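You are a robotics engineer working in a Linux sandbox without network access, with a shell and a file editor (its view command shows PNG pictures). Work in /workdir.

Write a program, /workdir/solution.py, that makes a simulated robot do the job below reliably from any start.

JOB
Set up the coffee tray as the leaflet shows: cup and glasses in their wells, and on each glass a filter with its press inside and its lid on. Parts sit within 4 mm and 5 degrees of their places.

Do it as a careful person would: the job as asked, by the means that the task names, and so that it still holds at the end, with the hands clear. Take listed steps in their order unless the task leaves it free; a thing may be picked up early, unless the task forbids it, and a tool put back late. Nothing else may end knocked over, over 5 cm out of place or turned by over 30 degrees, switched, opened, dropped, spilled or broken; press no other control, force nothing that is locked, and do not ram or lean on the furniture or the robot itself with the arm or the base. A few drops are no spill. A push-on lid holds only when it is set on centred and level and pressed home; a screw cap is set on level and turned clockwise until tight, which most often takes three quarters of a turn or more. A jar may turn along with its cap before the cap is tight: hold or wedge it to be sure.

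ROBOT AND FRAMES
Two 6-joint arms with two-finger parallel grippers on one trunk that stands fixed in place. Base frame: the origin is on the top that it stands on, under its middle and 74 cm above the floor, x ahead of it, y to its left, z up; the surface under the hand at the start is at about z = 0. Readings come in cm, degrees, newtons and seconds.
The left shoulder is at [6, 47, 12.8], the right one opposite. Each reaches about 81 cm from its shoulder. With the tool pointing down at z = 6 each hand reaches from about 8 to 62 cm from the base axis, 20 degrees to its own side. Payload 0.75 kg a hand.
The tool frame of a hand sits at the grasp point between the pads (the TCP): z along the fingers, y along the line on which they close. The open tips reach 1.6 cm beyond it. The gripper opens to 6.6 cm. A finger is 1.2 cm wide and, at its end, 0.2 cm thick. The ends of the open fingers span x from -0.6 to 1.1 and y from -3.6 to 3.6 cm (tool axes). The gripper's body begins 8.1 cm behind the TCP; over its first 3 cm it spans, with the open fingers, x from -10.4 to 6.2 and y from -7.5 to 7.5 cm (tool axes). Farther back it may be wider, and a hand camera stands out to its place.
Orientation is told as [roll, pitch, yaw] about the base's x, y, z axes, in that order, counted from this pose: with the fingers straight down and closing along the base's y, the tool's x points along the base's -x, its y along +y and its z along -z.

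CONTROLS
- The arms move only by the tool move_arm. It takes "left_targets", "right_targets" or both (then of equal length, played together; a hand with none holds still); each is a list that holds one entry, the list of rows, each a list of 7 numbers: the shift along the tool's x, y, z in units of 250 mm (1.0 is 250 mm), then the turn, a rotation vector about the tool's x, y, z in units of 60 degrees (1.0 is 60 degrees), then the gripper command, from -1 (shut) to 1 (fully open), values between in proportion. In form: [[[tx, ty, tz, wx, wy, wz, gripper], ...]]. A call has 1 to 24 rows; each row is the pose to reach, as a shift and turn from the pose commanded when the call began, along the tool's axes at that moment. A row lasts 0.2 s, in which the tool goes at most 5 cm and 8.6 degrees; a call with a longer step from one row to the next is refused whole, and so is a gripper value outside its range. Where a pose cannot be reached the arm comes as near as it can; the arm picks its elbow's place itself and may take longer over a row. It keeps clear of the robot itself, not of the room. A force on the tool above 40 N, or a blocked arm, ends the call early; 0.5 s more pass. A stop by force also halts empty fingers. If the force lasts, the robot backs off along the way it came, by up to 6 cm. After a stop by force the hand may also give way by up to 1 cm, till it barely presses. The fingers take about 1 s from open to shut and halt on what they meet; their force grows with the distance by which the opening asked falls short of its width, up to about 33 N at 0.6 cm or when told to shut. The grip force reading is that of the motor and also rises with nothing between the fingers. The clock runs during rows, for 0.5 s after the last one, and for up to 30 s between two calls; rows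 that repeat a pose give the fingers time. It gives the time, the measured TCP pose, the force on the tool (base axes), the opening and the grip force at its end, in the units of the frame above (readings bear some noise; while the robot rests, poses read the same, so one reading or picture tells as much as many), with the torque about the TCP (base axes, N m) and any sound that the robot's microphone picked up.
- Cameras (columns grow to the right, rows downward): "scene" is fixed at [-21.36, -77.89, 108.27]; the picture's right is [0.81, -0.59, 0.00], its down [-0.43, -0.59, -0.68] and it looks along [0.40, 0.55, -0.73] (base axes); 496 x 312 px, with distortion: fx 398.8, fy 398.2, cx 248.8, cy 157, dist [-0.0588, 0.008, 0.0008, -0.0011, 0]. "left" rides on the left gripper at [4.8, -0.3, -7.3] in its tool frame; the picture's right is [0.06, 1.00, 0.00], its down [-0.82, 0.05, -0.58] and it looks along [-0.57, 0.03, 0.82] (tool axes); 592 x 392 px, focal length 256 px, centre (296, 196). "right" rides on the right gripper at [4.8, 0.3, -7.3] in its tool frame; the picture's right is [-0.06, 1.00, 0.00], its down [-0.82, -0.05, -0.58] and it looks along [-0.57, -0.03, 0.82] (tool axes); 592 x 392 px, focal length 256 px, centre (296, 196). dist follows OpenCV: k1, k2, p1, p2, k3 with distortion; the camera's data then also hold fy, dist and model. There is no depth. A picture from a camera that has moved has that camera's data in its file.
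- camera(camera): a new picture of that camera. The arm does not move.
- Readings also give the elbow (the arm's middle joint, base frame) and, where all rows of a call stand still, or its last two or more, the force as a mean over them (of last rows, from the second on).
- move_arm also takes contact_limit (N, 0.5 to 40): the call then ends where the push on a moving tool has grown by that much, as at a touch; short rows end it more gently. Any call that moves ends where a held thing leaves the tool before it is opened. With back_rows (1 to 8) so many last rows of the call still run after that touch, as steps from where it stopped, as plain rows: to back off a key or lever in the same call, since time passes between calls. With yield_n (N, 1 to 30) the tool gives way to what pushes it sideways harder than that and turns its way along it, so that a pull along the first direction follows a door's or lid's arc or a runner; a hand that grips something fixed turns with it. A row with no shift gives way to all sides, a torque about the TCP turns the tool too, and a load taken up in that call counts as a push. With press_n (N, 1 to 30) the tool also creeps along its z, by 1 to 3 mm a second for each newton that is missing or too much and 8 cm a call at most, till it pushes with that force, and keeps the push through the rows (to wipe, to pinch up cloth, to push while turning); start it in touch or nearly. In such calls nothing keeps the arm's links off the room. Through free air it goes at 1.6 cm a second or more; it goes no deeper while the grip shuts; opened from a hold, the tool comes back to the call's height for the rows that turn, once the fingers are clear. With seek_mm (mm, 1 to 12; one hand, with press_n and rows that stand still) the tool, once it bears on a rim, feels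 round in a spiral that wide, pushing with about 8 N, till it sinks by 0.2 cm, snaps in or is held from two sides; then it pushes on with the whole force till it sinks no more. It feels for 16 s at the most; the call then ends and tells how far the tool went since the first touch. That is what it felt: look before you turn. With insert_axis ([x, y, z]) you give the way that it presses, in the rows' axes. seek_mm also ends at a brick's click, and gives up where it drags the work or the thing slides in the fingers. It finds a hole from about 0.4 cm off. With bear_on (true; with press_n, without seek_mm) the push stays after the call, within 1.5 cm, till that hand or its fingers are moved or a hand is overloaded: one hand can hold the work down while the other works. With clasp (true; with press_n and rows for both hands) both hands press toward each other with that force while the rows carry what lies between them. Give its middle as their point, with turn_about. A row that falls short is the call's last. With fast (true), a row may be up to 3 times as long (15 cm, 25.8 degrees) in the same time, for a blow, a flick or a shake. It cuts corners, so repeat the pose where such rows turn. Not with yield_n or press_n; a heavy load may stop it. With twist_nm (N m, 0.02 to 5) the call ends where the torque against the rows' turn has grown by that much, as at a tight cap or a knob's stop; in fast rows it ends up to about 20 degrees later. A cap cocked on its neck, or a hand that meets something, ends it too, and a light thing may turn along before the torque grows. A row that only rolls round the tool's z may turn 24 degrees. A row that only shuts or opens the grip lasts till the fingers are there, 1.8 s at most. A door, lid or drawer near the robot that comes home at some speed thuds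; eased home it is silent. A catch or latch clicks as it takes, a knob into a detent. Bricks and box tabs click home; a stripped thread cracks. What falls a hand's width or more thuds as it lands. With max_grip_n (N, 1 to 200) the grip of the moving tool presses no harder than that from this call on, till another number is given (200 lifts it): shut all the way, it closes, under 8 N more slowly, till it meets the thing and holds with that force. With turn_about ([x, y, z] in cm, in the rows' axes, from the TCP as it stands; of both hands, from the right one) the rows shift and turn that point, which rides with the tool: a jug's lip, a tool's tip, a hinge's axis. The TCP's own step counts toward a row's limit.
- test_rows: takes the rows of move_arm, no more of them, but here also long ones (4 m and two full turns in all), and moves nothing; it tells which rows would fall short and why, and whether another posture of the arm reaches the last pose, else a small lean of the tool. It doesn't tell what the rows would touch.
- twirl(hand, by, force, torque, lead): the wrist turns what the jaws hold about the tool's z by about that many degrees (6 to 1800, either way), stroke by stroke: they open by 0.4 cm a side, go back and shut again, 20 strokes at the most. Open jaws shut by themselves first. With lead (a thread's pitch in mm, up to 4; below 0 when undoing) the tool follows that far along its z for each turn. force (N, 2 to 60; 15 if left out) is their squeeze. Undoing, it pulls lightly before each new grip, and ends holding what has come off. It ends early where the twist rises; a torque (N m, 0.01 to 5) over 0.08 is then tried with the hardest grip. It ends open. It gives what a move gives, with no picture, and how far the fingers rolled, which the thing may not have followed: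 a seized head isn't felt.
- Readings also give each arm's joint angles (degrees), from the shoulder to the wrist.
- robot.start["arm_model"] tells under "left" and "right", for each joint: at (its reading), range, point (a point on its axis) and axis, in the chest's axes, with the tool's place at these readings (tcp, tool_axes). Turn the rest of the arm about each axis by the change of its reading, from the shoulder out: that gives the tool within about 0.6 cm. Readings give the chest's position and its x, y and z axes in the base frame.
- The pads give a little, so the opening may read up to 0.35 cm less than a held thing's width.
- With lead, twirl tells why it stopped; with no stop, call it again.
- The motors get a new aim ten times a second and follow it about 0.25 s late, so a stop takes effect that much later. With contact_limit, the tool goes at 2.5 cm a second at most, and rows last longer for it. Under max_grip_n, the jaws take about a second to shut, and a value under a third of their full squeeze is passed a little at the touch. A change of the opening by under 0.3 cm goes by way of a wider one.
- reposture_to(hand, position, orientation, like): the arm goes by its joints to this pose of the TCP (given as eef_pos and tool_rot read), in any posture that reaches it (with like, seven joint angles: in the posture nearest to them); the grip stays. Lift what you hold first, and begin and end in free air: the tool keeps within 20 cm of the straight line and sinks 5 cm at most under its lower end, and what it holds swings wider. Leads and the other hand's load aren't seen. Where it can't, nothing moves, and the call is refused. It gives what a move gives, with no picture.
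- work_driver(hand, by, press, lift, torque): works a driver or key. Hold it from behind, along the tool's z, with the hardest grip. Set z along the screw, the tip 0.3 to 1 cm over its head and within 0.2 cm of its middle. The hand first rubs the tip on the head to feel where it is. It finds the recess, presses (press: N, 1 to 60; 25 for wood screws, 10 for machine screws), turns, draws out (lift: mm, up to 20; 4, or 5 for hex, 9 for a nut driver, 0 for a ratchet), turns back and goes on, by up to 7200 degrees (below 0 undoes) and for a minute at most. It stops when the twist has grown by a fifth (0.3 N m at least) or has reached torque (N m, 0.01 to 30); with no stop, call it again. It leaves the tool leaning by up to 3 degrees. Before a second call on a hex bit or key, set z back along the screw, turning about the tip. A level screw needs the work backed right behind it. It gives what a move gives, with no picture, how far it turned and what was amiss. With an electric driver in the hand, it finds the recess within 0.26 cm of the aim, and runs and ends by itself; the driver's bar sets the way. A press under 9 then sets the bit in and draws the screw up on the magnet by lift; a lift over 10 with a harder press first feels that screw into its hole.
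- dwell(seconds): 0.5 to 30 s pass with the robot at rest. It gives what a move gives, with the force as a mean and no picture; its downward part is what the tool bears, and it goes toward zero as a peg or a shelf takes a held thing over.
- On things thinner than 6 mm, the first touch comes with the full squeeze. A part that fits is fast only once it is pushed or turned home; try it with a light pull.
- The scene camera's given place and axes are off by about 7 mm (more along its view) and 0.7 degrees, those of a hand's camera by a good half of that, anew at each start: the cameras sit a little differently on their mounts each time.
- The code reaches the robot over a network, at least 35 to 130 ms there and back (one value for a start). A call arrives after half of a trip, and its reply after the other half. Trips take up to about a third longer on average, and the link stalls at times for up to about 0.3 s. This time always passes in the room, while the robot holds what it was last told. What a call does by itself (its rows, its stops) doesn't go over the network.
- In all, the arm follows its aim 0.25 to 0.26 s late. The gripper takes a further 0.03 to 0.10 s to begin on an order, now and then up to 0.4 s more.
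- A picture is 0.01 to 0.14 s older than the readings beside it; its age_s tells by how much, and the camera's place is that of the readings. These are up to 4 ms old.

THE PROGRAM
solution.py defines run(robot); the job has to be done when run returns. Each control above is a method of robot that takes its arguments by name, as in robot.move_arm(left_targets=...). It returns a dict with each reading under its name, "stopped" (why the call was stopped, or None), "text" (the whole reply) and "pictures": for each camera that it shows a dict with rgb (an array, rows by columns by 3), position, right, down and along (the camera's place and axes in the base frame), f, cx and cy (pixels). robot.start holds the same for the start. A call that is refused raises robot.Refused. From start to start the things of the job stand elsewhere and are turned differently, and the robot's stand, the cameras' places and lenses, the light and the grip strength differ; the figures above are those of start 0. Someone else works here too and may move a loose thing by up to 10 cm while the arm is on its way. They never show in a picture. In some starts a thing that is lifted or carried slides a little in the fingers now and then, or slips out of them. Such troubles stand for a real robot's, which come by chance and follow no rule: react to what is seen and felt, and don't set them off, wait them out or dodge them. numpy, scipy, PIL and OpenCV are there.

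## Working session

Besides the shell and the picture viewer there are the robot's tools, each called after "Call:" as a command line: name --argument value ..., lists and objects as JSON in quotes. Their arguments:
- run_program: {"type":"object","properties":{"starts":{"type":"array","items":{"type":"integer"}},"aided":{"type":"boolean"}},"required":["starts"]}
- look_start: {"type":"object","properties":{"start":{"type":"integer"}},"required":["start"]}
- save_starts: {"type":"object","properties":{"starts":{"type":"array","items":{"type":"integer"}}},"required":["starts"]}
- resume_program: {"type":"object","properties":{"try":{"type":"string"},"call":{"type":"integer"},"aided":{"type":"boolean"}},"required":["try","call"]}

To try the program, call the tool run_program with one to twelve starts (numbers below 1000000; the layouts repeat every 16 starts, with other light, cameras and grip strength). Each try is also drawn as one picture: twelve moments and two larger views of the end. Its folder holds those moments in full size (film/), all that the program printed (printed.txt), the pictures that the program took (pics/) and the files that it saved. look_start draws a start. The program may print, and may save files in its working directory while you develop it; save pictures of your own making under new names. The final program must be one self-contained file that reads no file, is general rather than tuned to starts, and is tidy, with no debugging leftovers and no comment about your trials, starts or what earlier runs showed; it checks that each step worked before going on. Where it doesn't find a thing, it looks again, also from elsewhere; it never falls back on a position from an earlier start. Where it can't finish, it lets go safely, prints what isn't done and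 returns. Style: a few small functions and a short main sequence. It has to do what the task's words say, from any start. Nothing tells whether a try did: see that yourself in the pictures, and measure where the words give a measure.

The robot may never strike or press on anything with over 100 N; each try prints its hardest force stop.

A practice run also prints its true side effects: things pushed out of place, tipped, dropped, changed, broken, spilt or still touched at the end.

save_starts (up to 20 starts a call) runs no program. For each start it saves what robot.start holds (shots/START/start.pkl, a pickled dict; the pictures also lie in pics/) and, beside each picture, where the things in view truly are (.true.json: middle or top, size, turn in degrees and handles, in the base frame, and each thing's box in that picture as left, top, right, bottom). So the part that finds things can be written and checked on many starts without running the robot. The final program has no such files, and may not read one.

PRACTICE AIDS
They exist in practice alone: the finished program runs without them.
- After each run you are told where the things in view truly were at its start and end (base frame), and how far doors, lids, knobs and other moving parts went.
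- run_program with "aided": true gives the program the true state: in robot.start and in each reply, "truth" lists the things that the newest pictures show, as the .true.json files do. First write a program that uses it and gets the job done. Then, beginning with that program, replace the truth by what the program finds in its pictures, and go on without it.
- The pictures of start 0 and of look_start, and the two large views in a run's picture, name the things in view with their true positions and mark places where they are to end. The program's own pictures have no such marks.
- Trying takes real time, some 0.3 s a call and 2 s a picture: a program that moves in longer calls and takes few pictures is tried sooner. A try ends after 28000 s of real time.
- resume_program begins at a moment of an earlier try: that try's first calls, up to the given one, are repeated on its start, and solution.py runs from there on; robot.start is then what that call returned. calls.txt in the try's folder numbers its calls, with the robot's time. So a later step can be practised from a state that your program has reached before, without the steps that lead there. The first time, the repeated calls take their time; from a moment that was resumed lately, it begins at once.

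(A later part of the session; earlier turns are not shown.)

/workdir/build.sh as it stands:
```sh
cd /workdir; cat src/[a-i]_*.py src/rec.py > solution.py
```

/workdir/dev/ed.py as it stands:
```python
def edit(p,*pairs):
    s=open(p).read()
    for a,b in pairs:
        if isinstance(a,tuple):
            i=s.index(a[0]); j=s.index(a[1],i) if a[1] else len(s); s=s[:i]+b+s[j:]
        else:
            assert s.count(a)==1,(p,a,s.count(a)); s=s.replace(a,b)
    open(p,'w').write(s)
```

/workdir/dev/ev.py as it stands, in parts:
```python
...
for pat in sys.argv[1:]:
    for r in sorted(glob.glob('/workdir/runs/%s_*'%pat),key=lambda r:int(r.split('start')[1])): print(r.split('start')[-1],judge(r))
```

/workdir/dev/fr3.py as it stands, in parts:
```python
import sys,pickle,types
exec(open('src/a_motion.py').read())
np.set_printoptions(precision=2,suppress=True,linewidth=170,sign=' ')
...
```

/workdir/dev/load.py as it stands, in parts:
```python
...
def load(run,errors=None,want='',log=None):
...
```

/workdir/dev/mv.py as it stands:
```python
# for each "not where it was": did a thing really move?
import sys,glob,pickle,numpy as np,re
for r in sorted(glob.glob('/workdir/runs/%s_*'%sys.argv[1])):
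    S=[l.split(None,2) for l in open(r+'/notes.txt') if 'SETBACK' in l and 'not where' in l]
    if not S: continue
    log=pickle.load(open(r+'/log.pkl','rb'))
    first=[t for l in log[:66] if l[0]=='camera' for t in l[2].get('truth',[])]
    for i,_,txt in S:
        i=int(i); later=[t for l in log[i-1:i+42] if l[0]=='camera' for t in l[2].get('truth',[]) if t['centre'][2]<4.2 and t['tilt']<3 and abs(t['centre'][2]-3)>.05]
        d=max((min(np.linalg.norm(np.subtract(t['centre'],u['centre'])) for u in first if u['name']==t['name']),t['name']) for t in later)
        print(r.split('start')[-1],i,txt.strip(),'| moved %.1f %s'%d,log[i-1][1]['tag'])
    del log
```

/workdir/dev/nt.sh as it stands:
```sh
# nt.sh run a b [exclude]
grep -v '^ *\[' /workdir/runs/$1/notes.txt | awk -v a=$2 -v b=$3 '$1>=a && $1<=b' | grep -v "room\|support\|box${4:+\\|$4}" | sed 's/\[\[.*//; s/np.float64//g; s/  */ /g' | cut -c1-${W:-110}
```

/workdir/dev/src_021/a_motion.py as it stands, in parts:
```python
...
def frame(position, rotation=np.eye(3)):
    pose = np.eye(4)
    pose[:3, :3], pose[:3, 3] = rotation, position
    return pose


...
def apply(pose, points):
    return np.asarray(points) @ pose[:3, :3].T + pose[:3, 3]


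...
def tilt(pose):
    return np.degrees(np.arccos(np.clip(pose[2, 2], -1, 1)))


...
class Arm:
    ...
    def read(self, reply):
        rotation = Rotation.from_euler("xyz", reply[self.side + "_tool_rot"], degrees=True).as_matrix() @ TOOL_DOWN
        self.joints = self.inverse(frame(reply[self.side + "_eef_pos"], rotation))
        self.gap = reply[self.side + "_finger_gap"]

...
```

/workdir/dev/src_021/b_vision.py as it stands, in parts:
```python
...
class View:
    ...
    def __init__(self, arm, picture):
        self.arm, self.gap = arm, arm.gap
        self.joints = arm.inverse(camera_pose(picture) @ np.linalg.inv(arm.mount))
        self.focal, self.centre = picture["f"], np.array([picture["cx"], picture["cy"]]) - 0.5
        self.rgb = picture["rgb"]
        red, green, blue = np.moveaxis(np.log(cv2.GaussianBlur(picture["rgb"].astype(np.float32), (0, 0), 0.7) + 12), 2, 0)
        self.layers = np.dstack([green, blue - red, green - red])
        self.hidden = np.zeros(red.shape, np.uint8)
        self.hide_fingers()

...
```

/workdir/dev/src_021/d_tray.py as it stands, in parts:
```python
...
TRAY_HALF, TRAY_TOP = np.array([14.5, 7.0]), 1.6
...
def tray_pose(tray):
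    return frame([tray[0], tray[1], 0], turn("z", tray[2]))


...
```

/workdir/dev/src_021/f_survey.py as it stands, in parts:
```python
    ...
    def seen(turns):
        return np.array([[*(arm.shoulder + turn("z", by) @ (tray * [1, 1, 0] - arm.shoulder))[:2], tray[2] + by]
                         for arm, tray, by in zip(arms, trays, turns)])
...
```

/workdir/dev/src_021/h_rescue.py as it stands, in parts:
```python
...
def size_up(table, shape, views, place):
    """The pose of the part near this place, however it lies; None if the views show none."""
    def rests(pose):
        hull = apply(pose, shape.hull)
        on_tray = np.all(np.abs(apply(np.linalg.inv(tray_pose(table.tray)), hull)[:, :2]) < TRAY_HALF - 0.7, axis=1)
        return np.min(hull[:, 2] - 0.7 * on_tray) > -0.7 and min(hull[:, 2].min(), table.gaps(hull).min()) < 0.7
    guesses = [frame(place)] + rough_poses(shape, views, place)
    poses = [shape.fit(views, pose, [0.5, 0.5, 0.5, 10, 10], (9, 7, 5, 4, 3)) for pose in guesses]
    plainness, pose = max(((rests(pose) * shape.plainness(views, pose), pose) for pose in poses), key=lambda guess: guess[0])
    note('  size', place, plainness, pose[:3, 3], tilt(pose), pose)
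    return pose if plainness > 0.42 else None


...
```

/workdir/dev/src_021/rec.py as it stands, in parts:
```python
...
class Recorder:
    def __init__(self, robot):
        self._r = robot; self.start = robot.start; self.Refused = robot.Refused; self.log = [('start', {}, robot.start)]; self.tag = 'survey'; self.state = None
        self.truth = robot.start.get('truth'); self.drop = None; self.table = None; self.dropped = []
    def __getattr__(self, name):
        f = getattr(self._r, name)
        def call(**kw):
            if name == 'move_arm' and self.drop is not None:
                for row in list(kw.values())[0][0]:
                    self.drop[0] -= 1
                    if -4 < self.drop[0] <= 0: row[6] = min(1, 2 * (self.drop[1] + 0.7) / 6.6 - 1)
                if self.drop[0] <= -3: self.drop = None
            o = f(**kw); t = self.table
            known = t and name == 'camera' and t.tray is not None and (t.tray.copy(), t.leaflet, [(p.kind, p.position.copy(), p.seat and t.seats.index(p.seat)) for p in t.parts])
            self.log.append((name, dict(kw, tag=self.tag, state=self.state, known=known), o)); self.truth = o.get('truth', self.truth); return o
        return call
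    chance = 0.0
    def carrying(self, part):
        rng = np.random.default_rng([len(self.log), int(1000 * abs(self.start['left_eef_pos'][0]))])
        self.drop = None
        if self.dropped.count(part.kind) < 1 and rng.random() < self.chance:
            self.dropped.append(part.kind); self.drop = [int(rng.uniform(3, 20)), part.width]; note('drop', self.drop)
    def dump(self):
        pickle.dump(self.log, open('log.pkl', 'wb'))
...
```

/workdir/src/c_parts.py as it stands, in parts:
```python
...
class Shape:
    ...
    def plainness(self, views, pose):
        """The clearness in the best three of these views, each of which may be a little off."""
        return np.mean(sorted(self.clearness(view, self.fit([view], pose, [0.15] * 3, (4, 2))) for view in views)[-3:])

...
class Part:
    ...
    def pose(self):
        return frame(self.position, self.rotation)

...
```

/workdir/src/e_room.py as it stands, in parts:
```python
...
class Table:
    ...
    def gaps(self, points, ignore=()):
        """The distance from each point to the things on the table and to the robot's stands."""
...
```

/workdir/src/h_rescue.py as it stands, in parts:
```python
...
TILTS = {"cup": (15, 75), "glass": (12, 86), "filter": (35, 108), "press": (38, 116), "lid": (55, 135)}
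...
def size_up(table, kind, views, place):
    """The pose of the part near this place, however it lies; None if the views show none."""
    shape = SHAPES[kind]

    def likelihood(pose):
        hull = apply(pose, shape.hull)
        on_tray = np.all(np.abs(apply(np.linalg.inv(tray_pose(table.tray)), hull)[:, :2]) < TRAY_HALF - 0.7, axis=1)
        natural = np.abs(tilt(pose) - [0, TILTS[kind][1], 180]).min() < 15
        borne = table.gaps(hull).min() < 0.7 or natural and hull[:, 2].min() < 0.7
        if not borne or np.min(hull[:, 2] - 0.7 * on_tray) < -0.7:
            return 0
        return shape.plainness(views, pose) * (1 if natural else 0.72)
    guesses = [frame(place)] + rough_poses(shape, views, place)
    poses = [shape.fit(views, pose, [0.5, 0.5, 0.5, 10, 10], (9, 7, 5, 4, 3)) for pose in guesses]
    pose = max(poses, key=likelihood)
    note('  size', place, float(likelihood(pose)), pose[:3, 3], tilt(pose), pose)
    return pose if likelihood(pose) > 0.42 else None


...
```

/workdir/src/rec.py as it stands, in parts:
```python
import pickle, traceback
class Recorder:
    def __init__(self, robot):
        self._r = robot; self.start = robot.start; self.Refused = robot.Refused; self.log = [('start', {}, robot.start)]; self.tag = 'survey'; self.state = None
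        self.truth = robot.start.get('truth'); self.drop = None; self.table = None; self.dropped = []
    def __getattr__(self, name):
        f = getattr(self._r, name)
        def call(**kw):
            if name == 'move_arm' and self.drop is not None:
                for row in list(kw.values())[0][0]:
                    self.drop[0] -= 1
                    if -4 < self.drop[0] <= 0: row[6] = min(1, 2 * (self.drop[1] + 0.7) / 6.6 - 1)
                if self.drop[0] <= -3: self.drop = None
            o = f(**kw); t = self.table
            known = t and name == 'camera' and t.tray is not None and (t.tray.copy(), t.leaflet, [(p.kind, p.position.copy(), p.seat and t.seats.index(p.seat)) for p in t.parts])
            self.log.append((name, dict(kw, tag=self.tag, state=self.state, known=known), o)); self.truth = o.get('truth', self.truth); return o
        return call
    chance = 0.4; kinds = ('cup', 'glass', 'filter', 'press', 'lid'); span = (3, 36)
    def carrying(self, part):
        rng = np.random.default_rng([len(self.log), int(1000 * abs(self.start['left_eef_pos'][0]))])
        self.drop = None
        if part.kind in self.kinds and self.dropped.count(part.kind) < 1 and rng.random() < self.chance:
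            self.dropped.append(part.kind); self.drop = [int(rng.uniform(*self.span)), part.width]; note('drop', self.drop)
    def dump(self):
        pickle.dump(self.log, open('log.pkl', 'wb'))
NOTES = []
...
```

```bash
cd /workdir && cat > /tmp/e.py <<'EOF'
exec(open('dev/ed.py').read())
edit('src/rec.py',
 ("class Recorder:", '''import io
class Log:
    def __init__(self): self.f = open('log.pkl', 'wb'); self.f.write(b'\\x80\\x03]'); self.n = 0
    def __len__(self): return self.n
    def append(self, item):
        b = io.BytesIO(); p = pickle.Pickler(b, 3); p.fast = True; p.dump(item); self.f.write(b.getvalue()[2:-1] + b'a'); self.n += 1
class Recorder:'''),
 ("self.log = [('start', {}, robot.start)];", "self.log = Log(); self.log.append(('start', {}, robot.start));"),
 ("        pickle.dump(self.log, open('log.pkl', 'wb'))", "        self.log.f.write(b'.'); self.log.f.close()"))
edit('src/a_motion.py', ('        self.rgb = picture["rgb"]\n', ''))
edit('dev/ev.py', ("    for r in sorted(glob.glob('/workdir/runs/%s_*'%pat),key=lambda r:int(r.split('start')[1])): print", "    for r in sorted([r[:-10] for r in glob.glob('/workdir/runs/%s_*/notes.txt'%pat)],key=lambda r:int(r.split('start')[1])): print"))
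EOF
python3 /tmp/e.py; rm -rf runs/0{06,09,11,12,13,15,22,23}_*/pics runs/02[23]_*/log.pkl; python3 dev/ev.py 026 | cut -c1-70; for s in 62 68; do echo == $s; W=100 sh dev/nt.sh 026_start$s 300 720 'over\|pin\|refine\|again\|held\|down \[\|miss\|sits\|left 0\|right 0' | grep -v "size.* 0\.[89][0-9]* .* [01]\.[0-9]* *$" | head -22; done; echo == 69;  W=100 sh dev/nt.sh 026_start69 640 1020 'over\|refine\|held\|down \[\|miss\|sits\|left 0\|right 0' | head -30
```

```text
== 62
300 drop [8, 1.15]
302 SETBACK the press slipped out of the fingers
361 size [44.93 16.7 10.5 ] 0.27 [44.94 13.71 12.94] 118.95 
371 size [41.67 7.98 3.8 ] 0.05 [37.87 10.05 7.71] 123.65 
376 size [50. -4. 0.] 0.2 [50.45 -4.12 2.44] 123.3 
380 size [47. 12. 0.] 0.36 [48.68 15.78 4.15] 124.51 
389 size [43.5 4. 0. ] 0.05 [40.98 5.08 2.53] 123.78 
400 size [38. -7.5 0. ] 0.41 [36.58 -8.6 2.36] 90.68 
400 SETBACK a press was not found
456 size [44.97 16.68 10.5 ] 0.24 [46.05 14.02 12.84] 112.46 
466 size [41.73 7.95 3.8 ] 0.05 [41.78 7.27 5.62] 31.51 
471 size [48.5 11.5 0. ] 0.26 [50.03 16.7 2.36] 89.92 
476 size [50. -3.5 0. ] 0.21 [50.42 -4.25 2.57] 125.36 
484 size [44. 4.5 0. ] 0.08 [40.95 3.02 3.06] 108.08 
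495 size [38. -7.5 0. ] 0.41 [36.59 -8.6 2.35] 90.24 
495 SETBACK a press was not found
552 size [ 14. -62. 0.] 0.2 [ 14.55 -60.47 2. ] 101.92 
561 size [44.98 16.72 10.5 ] 0.21 [45.31 16.04 12.73] 13.65 
571 size [41.63 8.03 3.8 ] 0.05 [39.58 5.03 4.6 ] 0.24 
574 size [48. 12. 0.] 0.26 [49.81 16.47 2.55] 123.56 
579 size [50.5 -3.5 0. ] 0.56 [46.08 -1.22 2.7 ] 126.85 
579 SETBACK the press has fallen where it cannot be gripped
== 68
306 size [39.48 -5.41 3.8 ] 0.07 [41.01 -5.22 5.58] 54.79 
311 size [45.5 -3. 0. ] 0.2 [40.93 -5.27 3.92] 109.61 
318 size [41. -9.5 0. ] 0.05 [38.67 -8.5 2.25] 108.05 
324 size [45.5 8. 0. ] 0.19 [43.88 9.39 2.13] 71.7 
332 size [ 47.5 -17.5 0. ] 0.19 [ 45.04 -16. 2.43] 112.39 
332 SETBACK a press was not found
388 size [ 43.73 -13.67 10.5 ] 0.38 [ 43.62 -15.33 14.22] 177.36 
393 size [42.81 3.3 10.5 ] 0.31 [42.45 3.21 13.68] 142.34 
403 size [39.48 -5.39 3.8 ] 0.07 [41. -5.52 8.58] 142.64 
408 size [42. -9. 0.] 0.08 [39.5 -8.5 0. ] 0.0 
414 size [ 48.5 -17. 0. ] 0.19 [ 47.05 -15.95 2.33] 111.11 
419 size [45. -3.5 0. ] 0.22 [40.61 -5.1 2.61] 125.54 
424 size [46. 7.5 0. ] 0.17 [45.96 10.16 3.79] 72.68 
424 SETBACK a press was not found
479 size [57.5 31. 0. ] 0.09 [59.08 34.49 2.56] 125.3 
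490 size [ 0. -62. 0.] 0.11 [ -4.94 -64.42 2.91] 106.79 
498 size [ 43.76 -13.67 10.5 ] 0.33 [ 43.48 -15.37 14.57] 169.6 
503 size [42.85 3.3 10.5 ] 0.28 [42.68 6.39 13.07] 128.69 
513 size [39.51 -5.39 3.8 ] 0.07 [41.06 -5.14 5.55] 54.42 
518 size [42. -9. 0.] 0.09 [38.64 -9.93 3.41] 126.0 
526 size [ 47.5 -17.5 0. ] 0.19 [ 44.96 -16.04 2.49] 112.01 
526 SETBACK a press was not found
== 69
641 pin press [ 0.03 0.01 -0. ] 0.86
646 pin filter [-0.08 0.11 0.03] 0.92
664 pin press [ 0.01 0.03 -0.05] 0.8
666 pin press [ 0.05 -0. -0.03] 0.84
671 pin filter [-0.12 -0.21 0.03] 0.91
688 lid right 8 0 0 2.07 None
693 pin lid [ 0.02 0.04 -0.04] 0.91
695 pin lid [ 0. -0.01 0.01] 0.9
697 pin lid [ 0. 0. -0.01] 0.87
699 drop [14, 1.45]
702 SETBACK the lid slipped out of the fingers
743 again [ 41.24 1.94 269.04] [('lid', [18.4, 34.4])]
753 size [18.38 34.44 0. ] 0.97 [18.43 34.44 0.05] 1.03 
756 size [42.09 -6.58 13.02] 0.58 [39.55 -8.83 16.26] 146.7 
756 stand up lid 146.7 right -29.49 0 34.83
759 pin lid [0.02 0.65 0.17] 0.29
761 pin lid [-0.05 0.21 0.03] 0.3
763 pin lid [-0.02 0.1 -0.01] 0.3
765 pin lid [ 0.01 0.03 -0. ] 0.32
767 pin lid [-0.09 0.19 -0.02] 0.09
767 SETBACK the lid is not where it was
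809 again [ 41.21 1.95 269.07] [('lid', [18.4, 34.4])]
819 size [18.38 34.41 0. ] 0.97 [18.43 34.44 0.06] 0.82 
827 size [42.34 10.43 13.02] 0.24 [42.29 10.33 15.72] 143.56 
832 size [46.5 -8.5 0. ] 0.14 [ 42.98 -11.01 4.56] 126.75 
843 size [ 15.5 -62. 0. ] 0.1 [ 15.94 -62.44 3.06] 143.24 
852 size [ 37. -62. 0.] 0.13 [ 35.28 -61.55 2.53] 121.73 
855 size [42.07 -6.56 13.02] 0.29 [38.86 -9.55 16.78] 127.45 
865 size [38.41 2. 3.8 ] 0.07 [34.1 1.32 6.77] 105.88 
865 SETBACK a lid was not foundTraceback (most recent call last):
  File "/tmp/e.py", line 12, in <module>
    edit('src/a_motion.py', ('        self.rgb = picture["rgb"]\n', ''))
    ~~~~^^^^^^^^^^^^^^^^^^^^^^^^^^^^^^^^^^^^^^^^^^^^^^^^^^^^^^^^^^^^^^^^
  File "<string>", line 7, in edit
AssertionError: ('src/a_motion.py', '        self.rgb = picture["rgb"]\n', 0)
Traceback (most recent call last):
  File "/workdir/dev/ev.py", line 17, in <module>
    for r in sorted(glob.glob('/workdir/runs/%s_*'%pat),key=lambda r:int(r.split('start')[1])): print(r.split('start')[-1],judge(r))
                                                                                                                           ~~~~~^^^
  File "/workdir/dev/ev.py", line 6, in judge
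    log=pickle.load(open(run+'/log.pkl','rb')); notes=open(run+'/notes.txt').read().split('\n'); seen={}
                    ~~~~^^^^^^^^^^^^^^^^^^^^^
FileNotFoundError: [Errno 2] No such file or directory: '/workdir/runs/026_start61/log.pkl'
```

```bash
cd /workdir && cat > /tmp/e.py <<'EOF'
exec(open('dev/ed.py').read())
edit('src/b_vision.py', ('        self.rgb = picture["rgb"]\n', ''))
edit('dev/ev.py', ("    for r in sorted(glob.glob('/workdir/runs/%s_*'%pat),key=lambda r:int(r.split('start')[1])): print", "    for r in sorted([r[:-10] for r in glob.glob('/workdir/runs/%s_*/notes.txt'%pat)],key=lambda r:int(r.split('start')[1])): print"))
EOF
python3 /tmp/e.py; grep -n "rgb" src/*.py | cut -c1-80; python3 dev/ev.py 026 | cut -c1-62; cat > dev/lost.py <<'EOF'
# lost.py run name: where that kind truly was over the run
import sys,pickle
for run,name in zip(sys.argv[1::2],sys.argv[2::2]):
    log=pickle.load(open('/workdir/runs/%s/log.pkl'%run,'rb')); seen={}
    for i,(n,kw,o) in enumerate(log):
        if n=='camera' and kw['tag'] in('again','circle'):
            for t in o['truth']:
                if name in t['name']: seen.setdefault((tuple(round(x) for x in t['centre']),t['tilt']//5*5),[]).append(i)
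    print(run,[(k,v[0],v[-1],len(v)) for k,v in seen.items()])
EOF
python3 dev/lost.py 026_start62 press 026_start68 press 026_start69 lid 026_start65 press
```

```text
src/b_vision.py:20:        red, green, blue = np.moveaxis(np.log(cv2.GaussianBlu
62 5 g1.6 f2.1 g0.7 f1.5 c1.1 | 104  glass slipped out of the 
63 9 g1.5 f1.0 p1.9 l0.9 g0.5 f0.5 p0.5 l1.0 c1.5 | 106  cup i
65 9 g0.9 f1.9 p2.1 l2.1 g0.5 f1.8 p2.1 l2.5 c0.1 | 82  cup sl
66 9 g1.2 f1.6 p2.2 l1.6 g1.8 f1.5 p2.2 l0.8 c1.9 | 69  cup is
68 9 g1.1 f0.1 p1.1 l1.4 g1.1 f1.1 p1.1 l0.5 c1.3 | 232  press
69 7 g0.5 f1.3 p2.6 g1.0 f0.9 p1.9 c1.5 | 110  glass slipped o
70 9 g0.5 f1.5 p2.8 l2.8 g0.5 f0.9 p1.9 l1.7 c1.1 | 98  glass 
71 9 g1.1 f1.1 p0.1 l1.1 g1.2 f1.2 p1.8 l2.1 c0.9 | 134  glass
72 9 g1.2 f1.2 p2.1 l2.1 g0.9 f1.3 p2.1 l1.9 c1.1 | 67  cup is
026_start62 [(((49, 50, 2), 0), 108, 1513, 497), (((34, -22, 2), 0), 108, 164, 27), (((38, -8, 2), 90), 306, 1513, 470)]
026_start68 [(((45, 23, 2), 0), 236, 1246, 393), (((44, -15, 16), 0), 236, 1182, 364), (((42, -17, 11), 90), 1184, 1184, 1), (((42, -32, 2), 0), 1186, 1246, 28), (((43, 4, 12), 0), 1324, 1440, 36), (((44, -13, 12), 0), 1324, 1440, 36)]
026_start69 [(((19, 35, 2), 0), 115, 1676, 485), (((45, -25, 2), 0), 115, 631, 127), (((15, -56, 2), 130), 706, 1676, 358)]
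026_start65 [(((45, 25, 2), 0), 87, 284, 49), (((46, 1, 2), 0), 87, 284, 49), (((36, 12, 2), 90), 375, 445, 31), (((32, -9, 12), 0), 375, 980, 182), (((47, 40, 1), 115), 475, 836, 138), (((46, 28, 2), 0), 861, 867, 4), (((31, 8, 12), 0), 959, 980, 9)]
```

```bash
cd /workdir && cat > /tmp/e.py <<'EOF'
exec(open('dev/ed.py').read())
edit('src/h_rescue.py',
 (("    def likelihood(pose):", "    guesses = [frame(place)]"), '''    def rests(pose):
        hull = apply(pose, shape.hull)
        on_tray = np.all(np.abs(apply(np.linalg.inv(tray_pose(table.tray)), hull)[:, :2]) < TRAY_HALF - 0.7, axis=1)
        steady = hull[:, 2].min() < 0.7 and np.abs(tilt(pose) - [0, TILTS[kind][1], 180]).min() < 15
        return np.min(hull[:, 2] - 0.7 * on_tray) > -0.7 and (steady or table.gaps(hull).min() < 0.7)
'''),
 ("    pose = max(poses, key=likelihood)\n", "    plainness, pose = max(((rests(pose) * shape.plainness(views, pose), pose) for pose in poses), key=lambda guess: guess[0])\n"),
 ("place, float(likelihood(pose)), pose[:3, 3]", "place, plainness, pose[:3, 3]"),
 ("return pose if likelihood(pose) > 0.42", "return pose if plainness > 0.42"))
edit('src/rec.py', ("chance = 0.4", "chance = 0.0"))
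EOF
python3 /tmp/e.py; sh build.sh; python3 -c "import solution"
```

```text
(no output)
```

Call:
run_program --starts '[67,61,64,73,74,75,76,77,78,79,80,81]' --aided true

```text
start 67: the program ran to its end; ended at 575 s after 363 calls; force stops 0; side effects: none; picture: runs/027_start67/film.png
truly, at the start (base frame, cm): coffee tray middle [27.5, 7.3, 0.8], turned 9.0 degrees; coffee glass middle [37.3, 25.9, 3.9], turned -86.0 degrees; coffee filter middle [24.9, 24.7, 2.9], turned -124.0 degrees; filter press middle [52.5, 32.6, 1.9], turned 80.0 degrees; filter lid middle [11.7, 27.3, 1.7], turned -23.0 degrees; coffee glass middle [51.2, -29.2, 3.9], turned -146.0 degrees; coffee filter middle [26.7, -20.0, 2.9], turned 125.0 degrees; filter press middle [25.0, -32.4, 1.9], turned -91.0 degrees; filter lid middle [35.4, -32.6, 1.7], turned -6.0 degrees; green tea cup middle [4.8, -13.1, 2.2], turned -180.0 degrees; leaflet middle [59.7, 2.7, 13.3], turned -81.0 degrees
truly, at the end (base frame, cm): coffee tray middle [27.5, 7.3, 0.8], turned 9.0 degrees; coffee glass middle [35.8, 9.6, 4.7], turned -104.0 degrees; coffee filter middle [35.7, 9.6, 10.8], turned -127.0 degrees; filter lid middle [35.7, 9.7, 14.7], turned -1.0 degrees; coffee glass middle [19.0, 6.9, 4.7], turned -91.0 degrees; coffee filter middle [19.1, 6.9, 10.8], turned 149.0 degrees; filter lid middle [19.1, 6.9, 14.7], turned 45.0 degrees; green tea cup middle [28.0, 4.4, 3.0], turned -151.0 degrees
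The tray is set.

start 61: the program ran to its end; ended at 2388 s after 1451 calls; force stops 0; side effects: none; picture: runs/027_start61/film.png
truly, at the start (base frame, cm): coffee tray middle [41.1, -4.7, 0.8], turned -93.0 degrees; coffee glass middle [53.4, 24.3, 3.9], turned -144.0 degrees; coffee filter middle [20.2, 1.1, 2.9], turned 25.0 degrees; filter press middle [37.8, 24.8, 1.9], turned 93.0 degrees; filter lid middle [33.4, 36.8, 1.7], turned 69.0 degrees; coffee glass middle [56.2, -40.8, 3.9], turned -61.0 degrees; coffee filter middle [27.0, -38.1, 2.9], turned -122.0 degrees; filter press middle [40.2, -30.0, 1.9], turned 28.0 degrees; filter lid middle [52.8, -25.2, 1.7], turned 4.0 degrees; green tea cup middle [18.4, -15.5, 2.2], turned -52.0 degrees; leaflet middle [70.3, -6.9, 13.3], turned -94.0 degrees
truly, at the end (base frame, cm): coffee tray middle [41.1, -4.7, 0.8], turned -93.0 degrees; coffee glass middle [42.5, 3.8, 4.7], turned -169.0 degrees; coffee filter middle [42.5, 3.8, 10.8], turned 51.0 degrees; filter lid middle [42.5, 3.8, 14.7], turned 27.0 degrees; coffee glass middle [41.7, -13.2, 4.7], turned -25.0 degrees; coffee filter middle [41.7, -13.3, 10.8], turned -103.0 degrees; filter lid middle [41.7, -13.3, 14.7], turned 28.0 degrees; green tea cup middle [38.4, -4.5, 3.0], turned -68.0 degrees
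the lid is no longer in its place
the lid is no longer in its place
the lid is no longer in its place
the lid is no longer in its place
the lid is no longer in its place
the lid is no longer in its place
the lid is no longer in its place
the lid is no longer in its place
the lid is no longer in its place
the lid is no longer in its place
the lid is no longer in its place
The tray is set.

start 64: the program ran to its end; ended at 646 s after 449 calls; force stops 0; side effects: none; picture: runs/027_start64/film.png
truly, at the start (base frame, cm): coffee tray middle [30.0, 1.4, 0.8], turned -25.0 degrees; coffee glass middle [31.1, 38.3, 3.9], turned -107.0 degrees; coffee filter middle [37.2, 22.1, 2.9], turned 112.0 degrees; filter press middle [56.0, 41.7, 1.9], turned 121.0 degrees; filter lid middle [41.7, 38.9, 1.7], turned 71.0 degrees; coffee glass middle [48.7, -17.8, 3.9], turned 98.0 degrees; coffee filter middle [38.2, -19.4, 2.9], turned -72.0 degrees; filter press middle [48.4, -28.9, 1.9], turned 80.0 degrees; filter lid middle [39.3, -40.6, 1.7], turned 73.0 degrees; green tea cup middle [22.7, -16.9, 2.2], turned 147.0 degrees; leaflet middle [66.7, 7.2, 13.3], turned -83.0 degrees
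truly, at the end (base frame, cm): coffee tray middle [30.0, 1.4, 0.8], turned -25.0 degrees; coffee glass middle [22.7, 5.8, 4.7], turned -155.0 degrees; coffee filter middle [22.6, 5.8, 10.8], turned 83.0 degrees; filter lid middle [22.6, 5.9, 14.7], turned 16.0 degrees; coffee glass middle [38.3, -1.1, 4.7], turned 119.0 degrees; coffee filter middle [38.2, -1.1, 10.8], turned -58.0 degrees; filter lid middle [38.1, -1.1, 14.7], turned 118.0 degrees; green tea cup middle [28.9, -1.1, 3.0], turned 150.0 degrees
the cup is not where it was
The tray is set.

start 73: the program ran to its end; ended at 640 s after 420 calls; force stops 0; side effects: none; picture: runs/027_start73/film.png
truly, at the start (base frame, cm): coffee tray middle [25.5, 3.4, 0.8], turned -89.0 degrees; coffee glass middle [31.4, 48.9, 3.9], turned -56.0 degrees; coffee filter middle [5.2, 22.5, 2.9], turned 117.0 degrees; filter press middle [37.9, 17.8, 1.9], turned 72.0 degrees; filter lid middle [30.3, 25.9, 1.7], turned 102.0 degrees; coffee glass middle [38.0, -23.0, 3.9], turned -137.0 degrees; coffee filter middle [49.9, -24.7, 2.9], turned 174.0 degrees; filter press middle [29.2, -15.7, 1.9], turned -79.0 degrees; filter lid middle [28.0, -24.2, 1.7], turned -113.0 degrees; green tea cup middle [11.0, -3.1, 2.2], turned 27.0 degrees; leaflet middle [59.2, 2.5, 13.3], turned -90.0 degrees
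truly, at the end (base frame, cm): coffee tray middle [25.5, 3.4, 0.8], turned -89.0 degrees; coffee glass middle [26.2, 11.9, 4.7], turned -120.0 degrees; coffee filter middle [26.1, 11.9, 10.8], turned 153.0 degrees; filter lid middle [26.1, 11.9, 14.7], turned 76.0 degrees; coffee glass middle [26.6, -5.0, 4.7], turned -107.0 degrees; coffee filter middle [26.6, -5.0, 10.8], turned -130.0 degrees; filter lid middle [26.5, -5.1, 14.7], turned -97.0 degrees; green tea cup middle [22.8, 3.4, 3.0], turned 17.0 degrees
the lid is no longer in its place
The tray is set.

start 74: the program ran to its end; ended at 607 s after 414 calls; force stops 0; side effects: none; picture: runs/027_start74/film.png
truly, at the start (base frame, cm): coffee tray middle [33.1, -11.2, 0.8], turned -97.0 degrees; coffee glass middle [43.3, 29.0, 3.9], turned -121.0 degrees; coffee filter middle [19.4, 32.3, 2.9], turned -55.0 degrees; filter press middle [46.4, 10.5, 1.9], turned -24.0 degrees; filter lid middle [24.4, 15.9, 1.7], turned 102.0 degrees; coffee glass middle [41.5, -44.4, 3.9], turned -108.0 degrees; coffee filter middle [42.7, -33.7, 2.9], turned 86.0 degrees; filter press middle [15.8, -34.9, 1.9], turned 77.0 degrees; filter lid middle [14.5, -18.6, 1.7], turned -76.0 degrees; green tea cup middle [11.1, -3.1, 2.2], turned 130.0 degrees; leaflet middle [64.6, -18.1, 13.3], turned -85.0 degrees
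truly, at the end (base frame, cm): coffee tray middle [33.1, -11.2, 0.8], turned -97.0 degrees; coffee glass middle [35.2, -2.9, 4.7], turned -155.0 degrees; coffee filter middle [35.1, -3.0, 10.8], turned -17.0 degrees; filter lid middle [35.0, -2.9, 14.7], turned 102.0 degrees; coffee glass middle [33.0, -19.6, 4.7], turned -64.0 degrees; coffee filter middle [33.0, -19.6, 10.8], turned 111.0 degrees; filter lid middle [33.0, -19.6, 14.7], turned -103.0 degrees; green tea cup middle [30.4, -10.7, 3.0], turned 101.0 degrees
the glass is not where it was
The tray is set.

start 75: the program ran to its end; ended at 513 s after 347 calls; force stops 0; side effects: none; picture: runs/027_start75/film.png
truly, at the start (base frame, cm): coffee tray middle [32.0, -4.7, 0.8], turned -110.0 degrees; coffee glass middle [50.7, 25.2, 3.9], turned -29.0 degrees; coffee filter middle [36.8, 21.1, 2.9], turned -142.0 degrees; filter press middle [32.9, 35.3, 1.9], turned -71.0 degrees; filter lid middle [13.3, 30.9, 1.7], turned 160.0 degrees; coffee glass middle [43.5, -41.9, 3.9], turned -85.0 degrees; coffee filter middle [24.1, -27.6, 2.9], turned -97.0 degrees; filter press middle [5.0, -25.7, 1.9], turned -89.0 degrees; filter lid middle [5.1, -10.4, 1.7], turned 161.0 degrees; green tea cup middle [34.3, -32.4, 2.2], turned 177.0 degrees; leaflet middle [59.4, -8.3, 13.3], turned -92.0 degrees
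truly, at the end (base frame, cm): coffee tray middle [32.0, -4.7, 0.8], turned -110.0 degrees; coffee glass middle [35.7, 3.0, 4.7], turned -59.0 degrees; coffee filter middle [35.8, 2.9, 10.8], turned -157.0 degrees; filter lid middle [35.8, 3.0, 14.7], turned 171.0 degrees; coffee glass middle [30.1, -13.1, 4.7], turned -41.0 degrees; coffee filter middle [30.0, -13.2, 10.8], turned -92.0 degrees; filter lid middle [30.0, -13.2, 14.7], turned 137.0 degrees; green tea cup middle [29.4, -3.8, 3.0], turned -149.0 degrees
The tray is set.

start 76: the program ran to its end; ended at 771 s after 517 calls; force stops 0; side effects: none; picture: runs/027_start76/film.png
truly, at the start (base frame, cm): coffee tray middle [23.5, -1.0, 0.8], turned 54.0 degrees; coffee glass middle [44.3, 0.3, 3.9], turned 71.0 degrees; coffee filter middle [20.0, 26.3, 2.9], turned -113.0 degrees; filter press middle [38.0, 19.6, 1.9], turned 153.0 degrees; filter lid middle [38.2, 33.2, 1.7], turned 131.0 degrees; coffee glass middle [39.7, -32.4, 3.9], turned -180.0 degrees; coffee filter middle [31.6, -23.0, 2.9], turned -90.0 degrees; filter press middle [22.7, -33.5, 1.9], turned 172.0 degrees; filter lid middle [43.9, -15.3, 1.7], turned -117.0 degrees; green tea cup middle [17.1, -23.4, 2.2], turned -150.0 degrees; leaflet middle [63.0, 4.6, 13.3], turned -95.0 degrees
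truly, at the end (base frame, cm): coffee tray middle [23.5, -1.0, 0.8], turned 54.0 degrees; coffee glass middle [27.7, 6.4, 4.7], turned 60.0 degrees; coffee filter middle [27.7, 6.3, 10.8], turned -135.0 degrees; filter lid middle [27.7, 6.3, 14.7], turned 99.0 degrees; coffee glass middle [17.7, -7.2, 4.7], turned -118.0 degrees; coffee filter middle [17.7, -7.2, 10.8], turned -56.0 degrees; filter lid middle [17.7, -7.3, 14.7], turned -90.0 degrees; green tea cup middle [25.8, -2.5, 3.0], turned -150.0 degrees
the glass is not where it was
the filter slipped out of the fingers
The tray is set.

start 77: the program ran to its end; ended at 631 s after 444 calls; force stops 0; side effects: none; picture: runs/027_start77/film.png
truly, at the start (base frame, cm): coffee tray middle [41.1, -4.7, 0.8], turned -93.0 degrees; coffee glass middle [53.4, 24.3, 3.9], turned -144.0 degrees; coffee filter middle [20.2, 1.1, 2.9], turned 25.0 degrees; filter press middle [37.8, 24.8, 1.9], turned 93.0 degrees; filter lid middle [33.4, 36.8, 1.7], turned 69.0 degrees; coffee glass middle [56.2, -40.8, 3.9], turned -61.0 degrees; coffee filter middle [27.0, -38.1, 2.9], turned -122.0 degrees; filter press middle [40.2, -30.0, 1.9], turned 28.0 degrees; filter lid middle [52.8, -25.2, 1.7], turned 4.0 degrees; green tea cup middle [18.4, -15.5, 2.2], turned -52.0 degrees; leaflet middle [70.3, -6.9, 13.3], turned -94.0 degrees
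truly, at the end (base frame, cm): coffee tray middle [41.1, -4.7, 0.8], turned -93.0 degrees; coffee glass middle [42.7, 3.8, 4.7], turned -168.0 degrees; coffee filter middle [42.6, 3.8, 10.8], turned 53.0 degrees; filter lid middle [42.5, 3.8, 14.7], turned 40.0 degrees; coffee glass middle [41.7, -13.2, 4.7], turned -19.0 degrees; coffee filter middle [41.7, -13.2, 10.8], turned -104.0 degrees; filter lid middle [41.7, -13.3, 14.7], turned 24.0 degrees; green tea cup middle [38.4, -4.4, 3.0], turned -57.0 degrees
the cup is not where it was
The tray is set.

start 78: the program ran to its end; ended at 536 s after 372 calls; force stops 0; side effects: none; picture: runs/027_start78/film.png
truly, at the start (base frame, cm): coffee tray middle [44.0, 8.0, 0.8], turned -87.0 degrees; coffee glass middle [51.0, 36.5, 3.9], turned -146.0 degrees; coffee filter middle [16.0, 15.0, 2.9], turned 165.0 degrees; filter press middle [48.8, 49.5, 1.9], turned 35.0 degrees; filter lid middle [38.8, 32.2, 1.7], turned 161.0 degrees; coffee glass middle [39.6, -40.4, 3.9], turned -57.0 degrees; coffee filter middle [47.3, -17.2, 2.9], turned -127.0 degrees; filter press middle [33.9, -22.6, 1.9], turned 82.0 degrees; filter lid middle [35.7, -31.2, 1.7], turned -94.0 degrees; green tea cup middle [22.8, -11.4, 2.2], turned 68.0 degrees; leaflet middle [68.1, -0.4, 13.3], turned -98.0 degrees
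truly, at the end (base frame, cm): coffee tray middle [44.0, 8.0, 0.8], turned -87.0 degrees; coffee glass middle [44.6, 16.4, 4.7], turned -171.0 degrees; coffee filter middle [44.5, 16.4, 10.8], turned -161.0 degrees; filter lid middle [44.4, 16.4, 14.7], turned 147.0 degrees; coffee filter middle [45.6, -0.4, 10.8], turned -113.0 degrees; filter lid middle [45.6, -0.3, 14.7], turned -74.0 degrees; green tea cup middle [41.2, 7.8, 3.0], turned 94.0 degrees
The tray is set.

start 79: the program ran to its end; ended at 555 s after 366 calls; force stops 0; side effects: none; picture: runs/027_start79/film.png
truly, at the start (base frame, cm): coffee tray middle [33.6, -6.8, 0.8], turned -89.0 degrees; coffee glass middle [58.9, 19.2, 3.9], turned 138.0 degrees; coffee filter middle [20.8, 24.6, 2.9], turned 128.0 degrees; filter press middle [45.8, -13.7, 1.9], turned 38.0 degrees; filter lid middle [39.1, 21.6, 1.7], turned -57.0 degrees; coffee glass middle [42.4, -45.2, 3.9], turned -37.0 degrees; coffee filter middle [29.4, -29.2, 2.9], turned -62.0 degrees; filter press middle [45.3, -32.5, 1.9], turned 90.0 degrees; filter lid middle [5.8, -23.1, 1.7], turned 9.0 degrees; green tea cup middle [18.9, 7.5, 2.2], turned -43.0 degrees; leaflet middle [62.6, -13.2, 13.3], turned -91.0 degrees
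truly, at the end (base frame, cm): coffee tray middle [33.6, -6.8, 0.8], turned -89.0 degrees; coffee glass middle [34.5, 1.6, 4.7], turned 108.0 degrees; coffee filter middle [34.5, 1.6, 10.8], turned 129.0 degrees; filter lid middle [34.6, 1.7, 14.7], turned -73.0 degrees; coffee glass middle [34.8, -15.2, 4.7], turned 8.0 degrees; coffee filter middle [34.8, -15.2, 10.8], turned -52.0 degrees; filter lid middle [34.8, -15.3, 14.7], turned -31.0 degrees; green tea cup middle [30.7, -6.9, 3.0], turned -62.0 degrees
The tray is set.

start 80: the program ran to its end; ended at 605 s after 422 calls; force stops 0; side effects: none; picture: runs/027_start80/film.png
truly, at the start (base frame, cm): coffee tray middle [30.0, 1.4, 0.8], turned -25.0 degrees; coffee glass middle [31.1, 38.3, 3.9], turned -107.0 degrees; coffee filter middle [37.2, 22.1, 2.9], turned 112.0 degrees; filter press middle [56.0, 41.7, 1.9], turned 121.0 degrees; filter lid middle [41.7, 38.9, 1.7], turned 71.0 degrees; coffee glass middle [48.7, -17.8, 3.9], turned 98.0 degrees; coffee filter middle [38.2, -19.4, 2.9], turned -72.0 degrees; filter press middle [48.4, -28.9, 1.9], turned 80.0 degrees; filter lid middle [39.3, -40.6, 1.7], turned 73.0 degrees; leaflet middle [66.7, 7.2, 13.3], turned -83.0 degrees
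truly, at the end (base frame, cm): coffee tray middle [30.0, 1.4, 0.8], turned -25.0 degrees; coffee glass middle [22.6, 5.8, 4.7], turned -171.0 degrees; coffee filter middle [22.6, 5.8, 10.8], turned 83.0 degrees; filter lid middle [22.5, 5.8, 14.7], turned 16.0 degrees; coffee glass middle [38.2, -1.1, 4.7], turned 119.0 degrees; coffee filter middle [38.2, -1.0, 10.8], turned -56.0 degrees; filter lid middle [38.1, -1.0, 14.7], turned 121.0 degrees; green tea cup middle [28.9, -1.0, 3.0], turned 149.0 degrees
the glass is not where it was
The tray is set.

start 81: the program ran to its end; ended at 662 s after 444 calls; force stops 0; side effects: none; picture: runs/027_start81/film.png
truly, at the start (base frame, cm): coffee tray middle [30.9, -0.6, 0.8], turned -86.0 degrees; coffee glass middle [36.0, 23.1, 3.9], turned 163.0 degrees; coffee filter middle [14.4, 16.3, 2.9], turned -168.0 degrees; filter press middle [44.7, 25.1, 1.9], turned -176.0 degrees; filter lid middle [39.3, 39.0, 1.7], turned 112.0 degrees; coffee glass middle [46.7, -35.7, 3.9], turned 155.0 degrees; coffee filter middle [42.0, -24.3, 2.9], turned -92.0 degrees; filter press middle [45.6, 0.8, 1.9], turned 83.0 degrees; filter lid middle [22.2, -35.6, 1.7], turned -84.0 degrees; green tea cup middle [19.0, -23.7, 2.2], turned -166.0 degrees; leaflet middle [63.4, 5.2, 13.3], turned -95.0 degrees
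truly, at the end (base frame, cm): coffee tray middle [30.9, -0.6, 0.8], turned -86.0 degrees; coffee glass middle [31.3, 7.9, 4.7], turned 144.0 degrees; coffee filter middle [31.2, 8.0, 10.8], turned -150.0 degrees; filter lid middle [31.2, 8.1, 14.7], turned 69.0 degrees; coffee glass middle [32.4, -9.0, 4.7], turned -165.0 degrees; coffee filter middle [32.4, -9.1, 10.8], turned -69.0 degrees; filter lid middle [32.3, -9.2, 14.7], turned -64.0 degrees; green tea cup middle [28.1, -0.8, 3.0], turned 176.0 degrees
the cup is not where it was
The tray is set.
```

```bash
cd /workdir; python3 dev/ev.py 027 | cut -c1-60; python3 dev/mv.py 027; grep -h "sits\|SETBACK\|size" runs/027_start61/notes.txt | sed 's/\[\[.*//; s/  */ /g' | sed -n 8,26p; echo; grep -h "sits\|SETBACK" runs/027_start73/notes.txt | sed 's/  */ /g'| tail -9; python3 - <<'EOF'
import glob,re,numpy as np
V={'cup':[],'lid':[]}
for f in glob.glob('/workdir/runs/02[0-7]_*/notes.txt'):
    L=[l for l in open(f).read().split('\n') if 'sits' in l or 'DONE' in l]
    if L and 'DONE' in L[-1]:
        for l in L[-4:-1]:
            m=re.search(r'sits (\w+) \[(.*)\] (\S+) (\S+)',l); v=np.array(m[2].split(),float)
            if m[1] in V: V[m[1]].append([np.hypot(*v[:2]),v[2],float(m[3]),float(m[4])])
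for k,v in V.items(): print(k,len(v),np.round(np.percentile(v,[0,5,50,95,100],axis=0).T,2).tolist())
EOF
```

```text
61 9 g0.6 f0.8 p0.8 l0.8 g0.8 f0.8 p0.8 l0.8 c1.1 | 355  lid
64 9 g2.5 f2.0 p2.0 l1.9 g1.0 f1.5 p3.0 l1.2 c0.9 | 69  cup 
67 9 g0.6 f0.4 p0.4 l0.9 g0.8 f1.6 p2.6 l1.6 c1.5 | 
73 9 g0.9 f0.9 p0.9 l1.5 g1.5 f2.5 p3.5 l2.5 c1.1 | 342  lid
74 9 g1.7 f1.7 p1.7 l1.7 g0.7 f1.2 p0.3 l1.3 c1.8 | 100  gla
75 9 g1.0 f1.7 p1.7 l1.7 g1.6 f0.7 p1.6 l0.7 c0.7 | 
76 9 g0.7 f1.6 p1.6 l1.6 g0.9 f0.9 p2.2 l0.1 c1.5 | 139  gla
77 9 g0.6 f0.6 p2.0 l0.8 g1.7 f0.9 p1.7 l0.8 c1.8 | 66  cup 
78 9 g0.9 f1.6 p2.1 l2.1 g1.5 f1.5 p2.5 l2.1 c0.5 | 
79 9 g1.0 f1.0 p1.0 l0.6 g1.3 f1.3 p2.2 l1.5 c1.1 | 
80 9 g2.0 f3.0 p2.9 l2.9 g1.5 f1.5 p2.3 l2.4 c1.6 | 136  gla
81 9 g0.9 f1.3 p2.7 l2.7 g0.5 f1.2 p1.8 l1.8 c0.1 | 69  cup 
64 69 the cup is not where it was | moved 8.1 green tea cup ready cup
74 100 the glass is not where it was | moved 5.8 coffee glass ready glass
76 139 the glass is not where it was | moved 5.8 coffee glass hover glass
77 66 the cup is not where it was | moved 0.5 green tea cup hover cup
80 136 the glass is not where it was | moved 8.2 coffee glass ready glass
81 69 the cup is not where it was | moved 9.1 green tea cup ready cup
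300 sits lid [0.03 0.05 0.01] 0.25 0.64
329 sits lid [ 0.07 0.01 -0.16] 0.64 0.79
342 sits cup [-0.02 0.1 0.2 ] 1.04 0.83
350 sits lid [0.08 0.16 0.1 ] 2.01 0.53
355 sits lid [-0. 0.08 -0.01] 0.15 0.01
355 SETBACK the lid is no longer in its place
398 sits lid [-0.11 -0.23 -0.02] 0.24 0.86
407 sits cup [-0.01 0.11 0.22] 0.92 0.83
415 sits lid [0.09 0.13 0.11] 1.97 0.53
420 sits lid [-0.18 0.1 -0.03] 0.24 0.01
420 SETBACK the lid is no longer in its place
467 size [38.85 -4.01 3.8 ] 0.1 [39.36 -5.67 6.65] 140.95 
472 size [40.5 -8. 0. ] 0.11 [36.44 -9.11 2.91] 126.18 
477 size [45.5 -1. 0. ] 0.13 [44.49 1.04 4.47] 90.05 
485 size [ 47. -16.5 0. ] 0.13 [ 46.05 -16.61 3.45] 164.4 
495 size [15. 61.5 0. ] 0.17 [13.1 61.79 3.06] 130.4 
500 sits lid [-0.11 -0.28 -0.02] 0.32 0.85
509 sits cup [-0.02 0.12 0.23] 0.95 0.83
517 sits lid [0.07 0.17 0.21] 1.57 0.53

287 sits lid [-0.01 0.06 0.01] 0.69 0.64
319 sits lid [ 0.04 -0.06 0.01] 0.76 0.56
333 sits cup [ 0.12 -0.17 0.26] 1.76 0.8
342 sits lid [ 0.11 -0.35 -0.04] 0.65 0.02
342 SETBACK the lid is no longer in its place
389 sits lid [-0.06 0.16 0.15] 0.89 0.72
400 sits cup [0.11 0.88 0.25] 1.33 0.79
409 sits lid [-0.08 0.05 0.04] 1.05 0.49
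421 sits lid [0.02 0.05 0.13] 0.66 0.71
cup 42 [[0.01, 0.03, 0.12, 0.26, 0.89], [-0.02, 0.0, 0.09, 0.25, 0.25], [0.12, 0.17, 0.53, 1.24, 1.39], [0.79, 0.84, 0.92, 0.95, 0.96]]
lid 84 [[0.02, 0.05, 0.16, 0.63, 0.9], [-0.22, -0.07, 0.02, 0.11, 0.17], [0.07, 0.15, 0.54, 1.67, 2.47], [0.49, 0.55, 0.78, 0.88, 0.93]]
```

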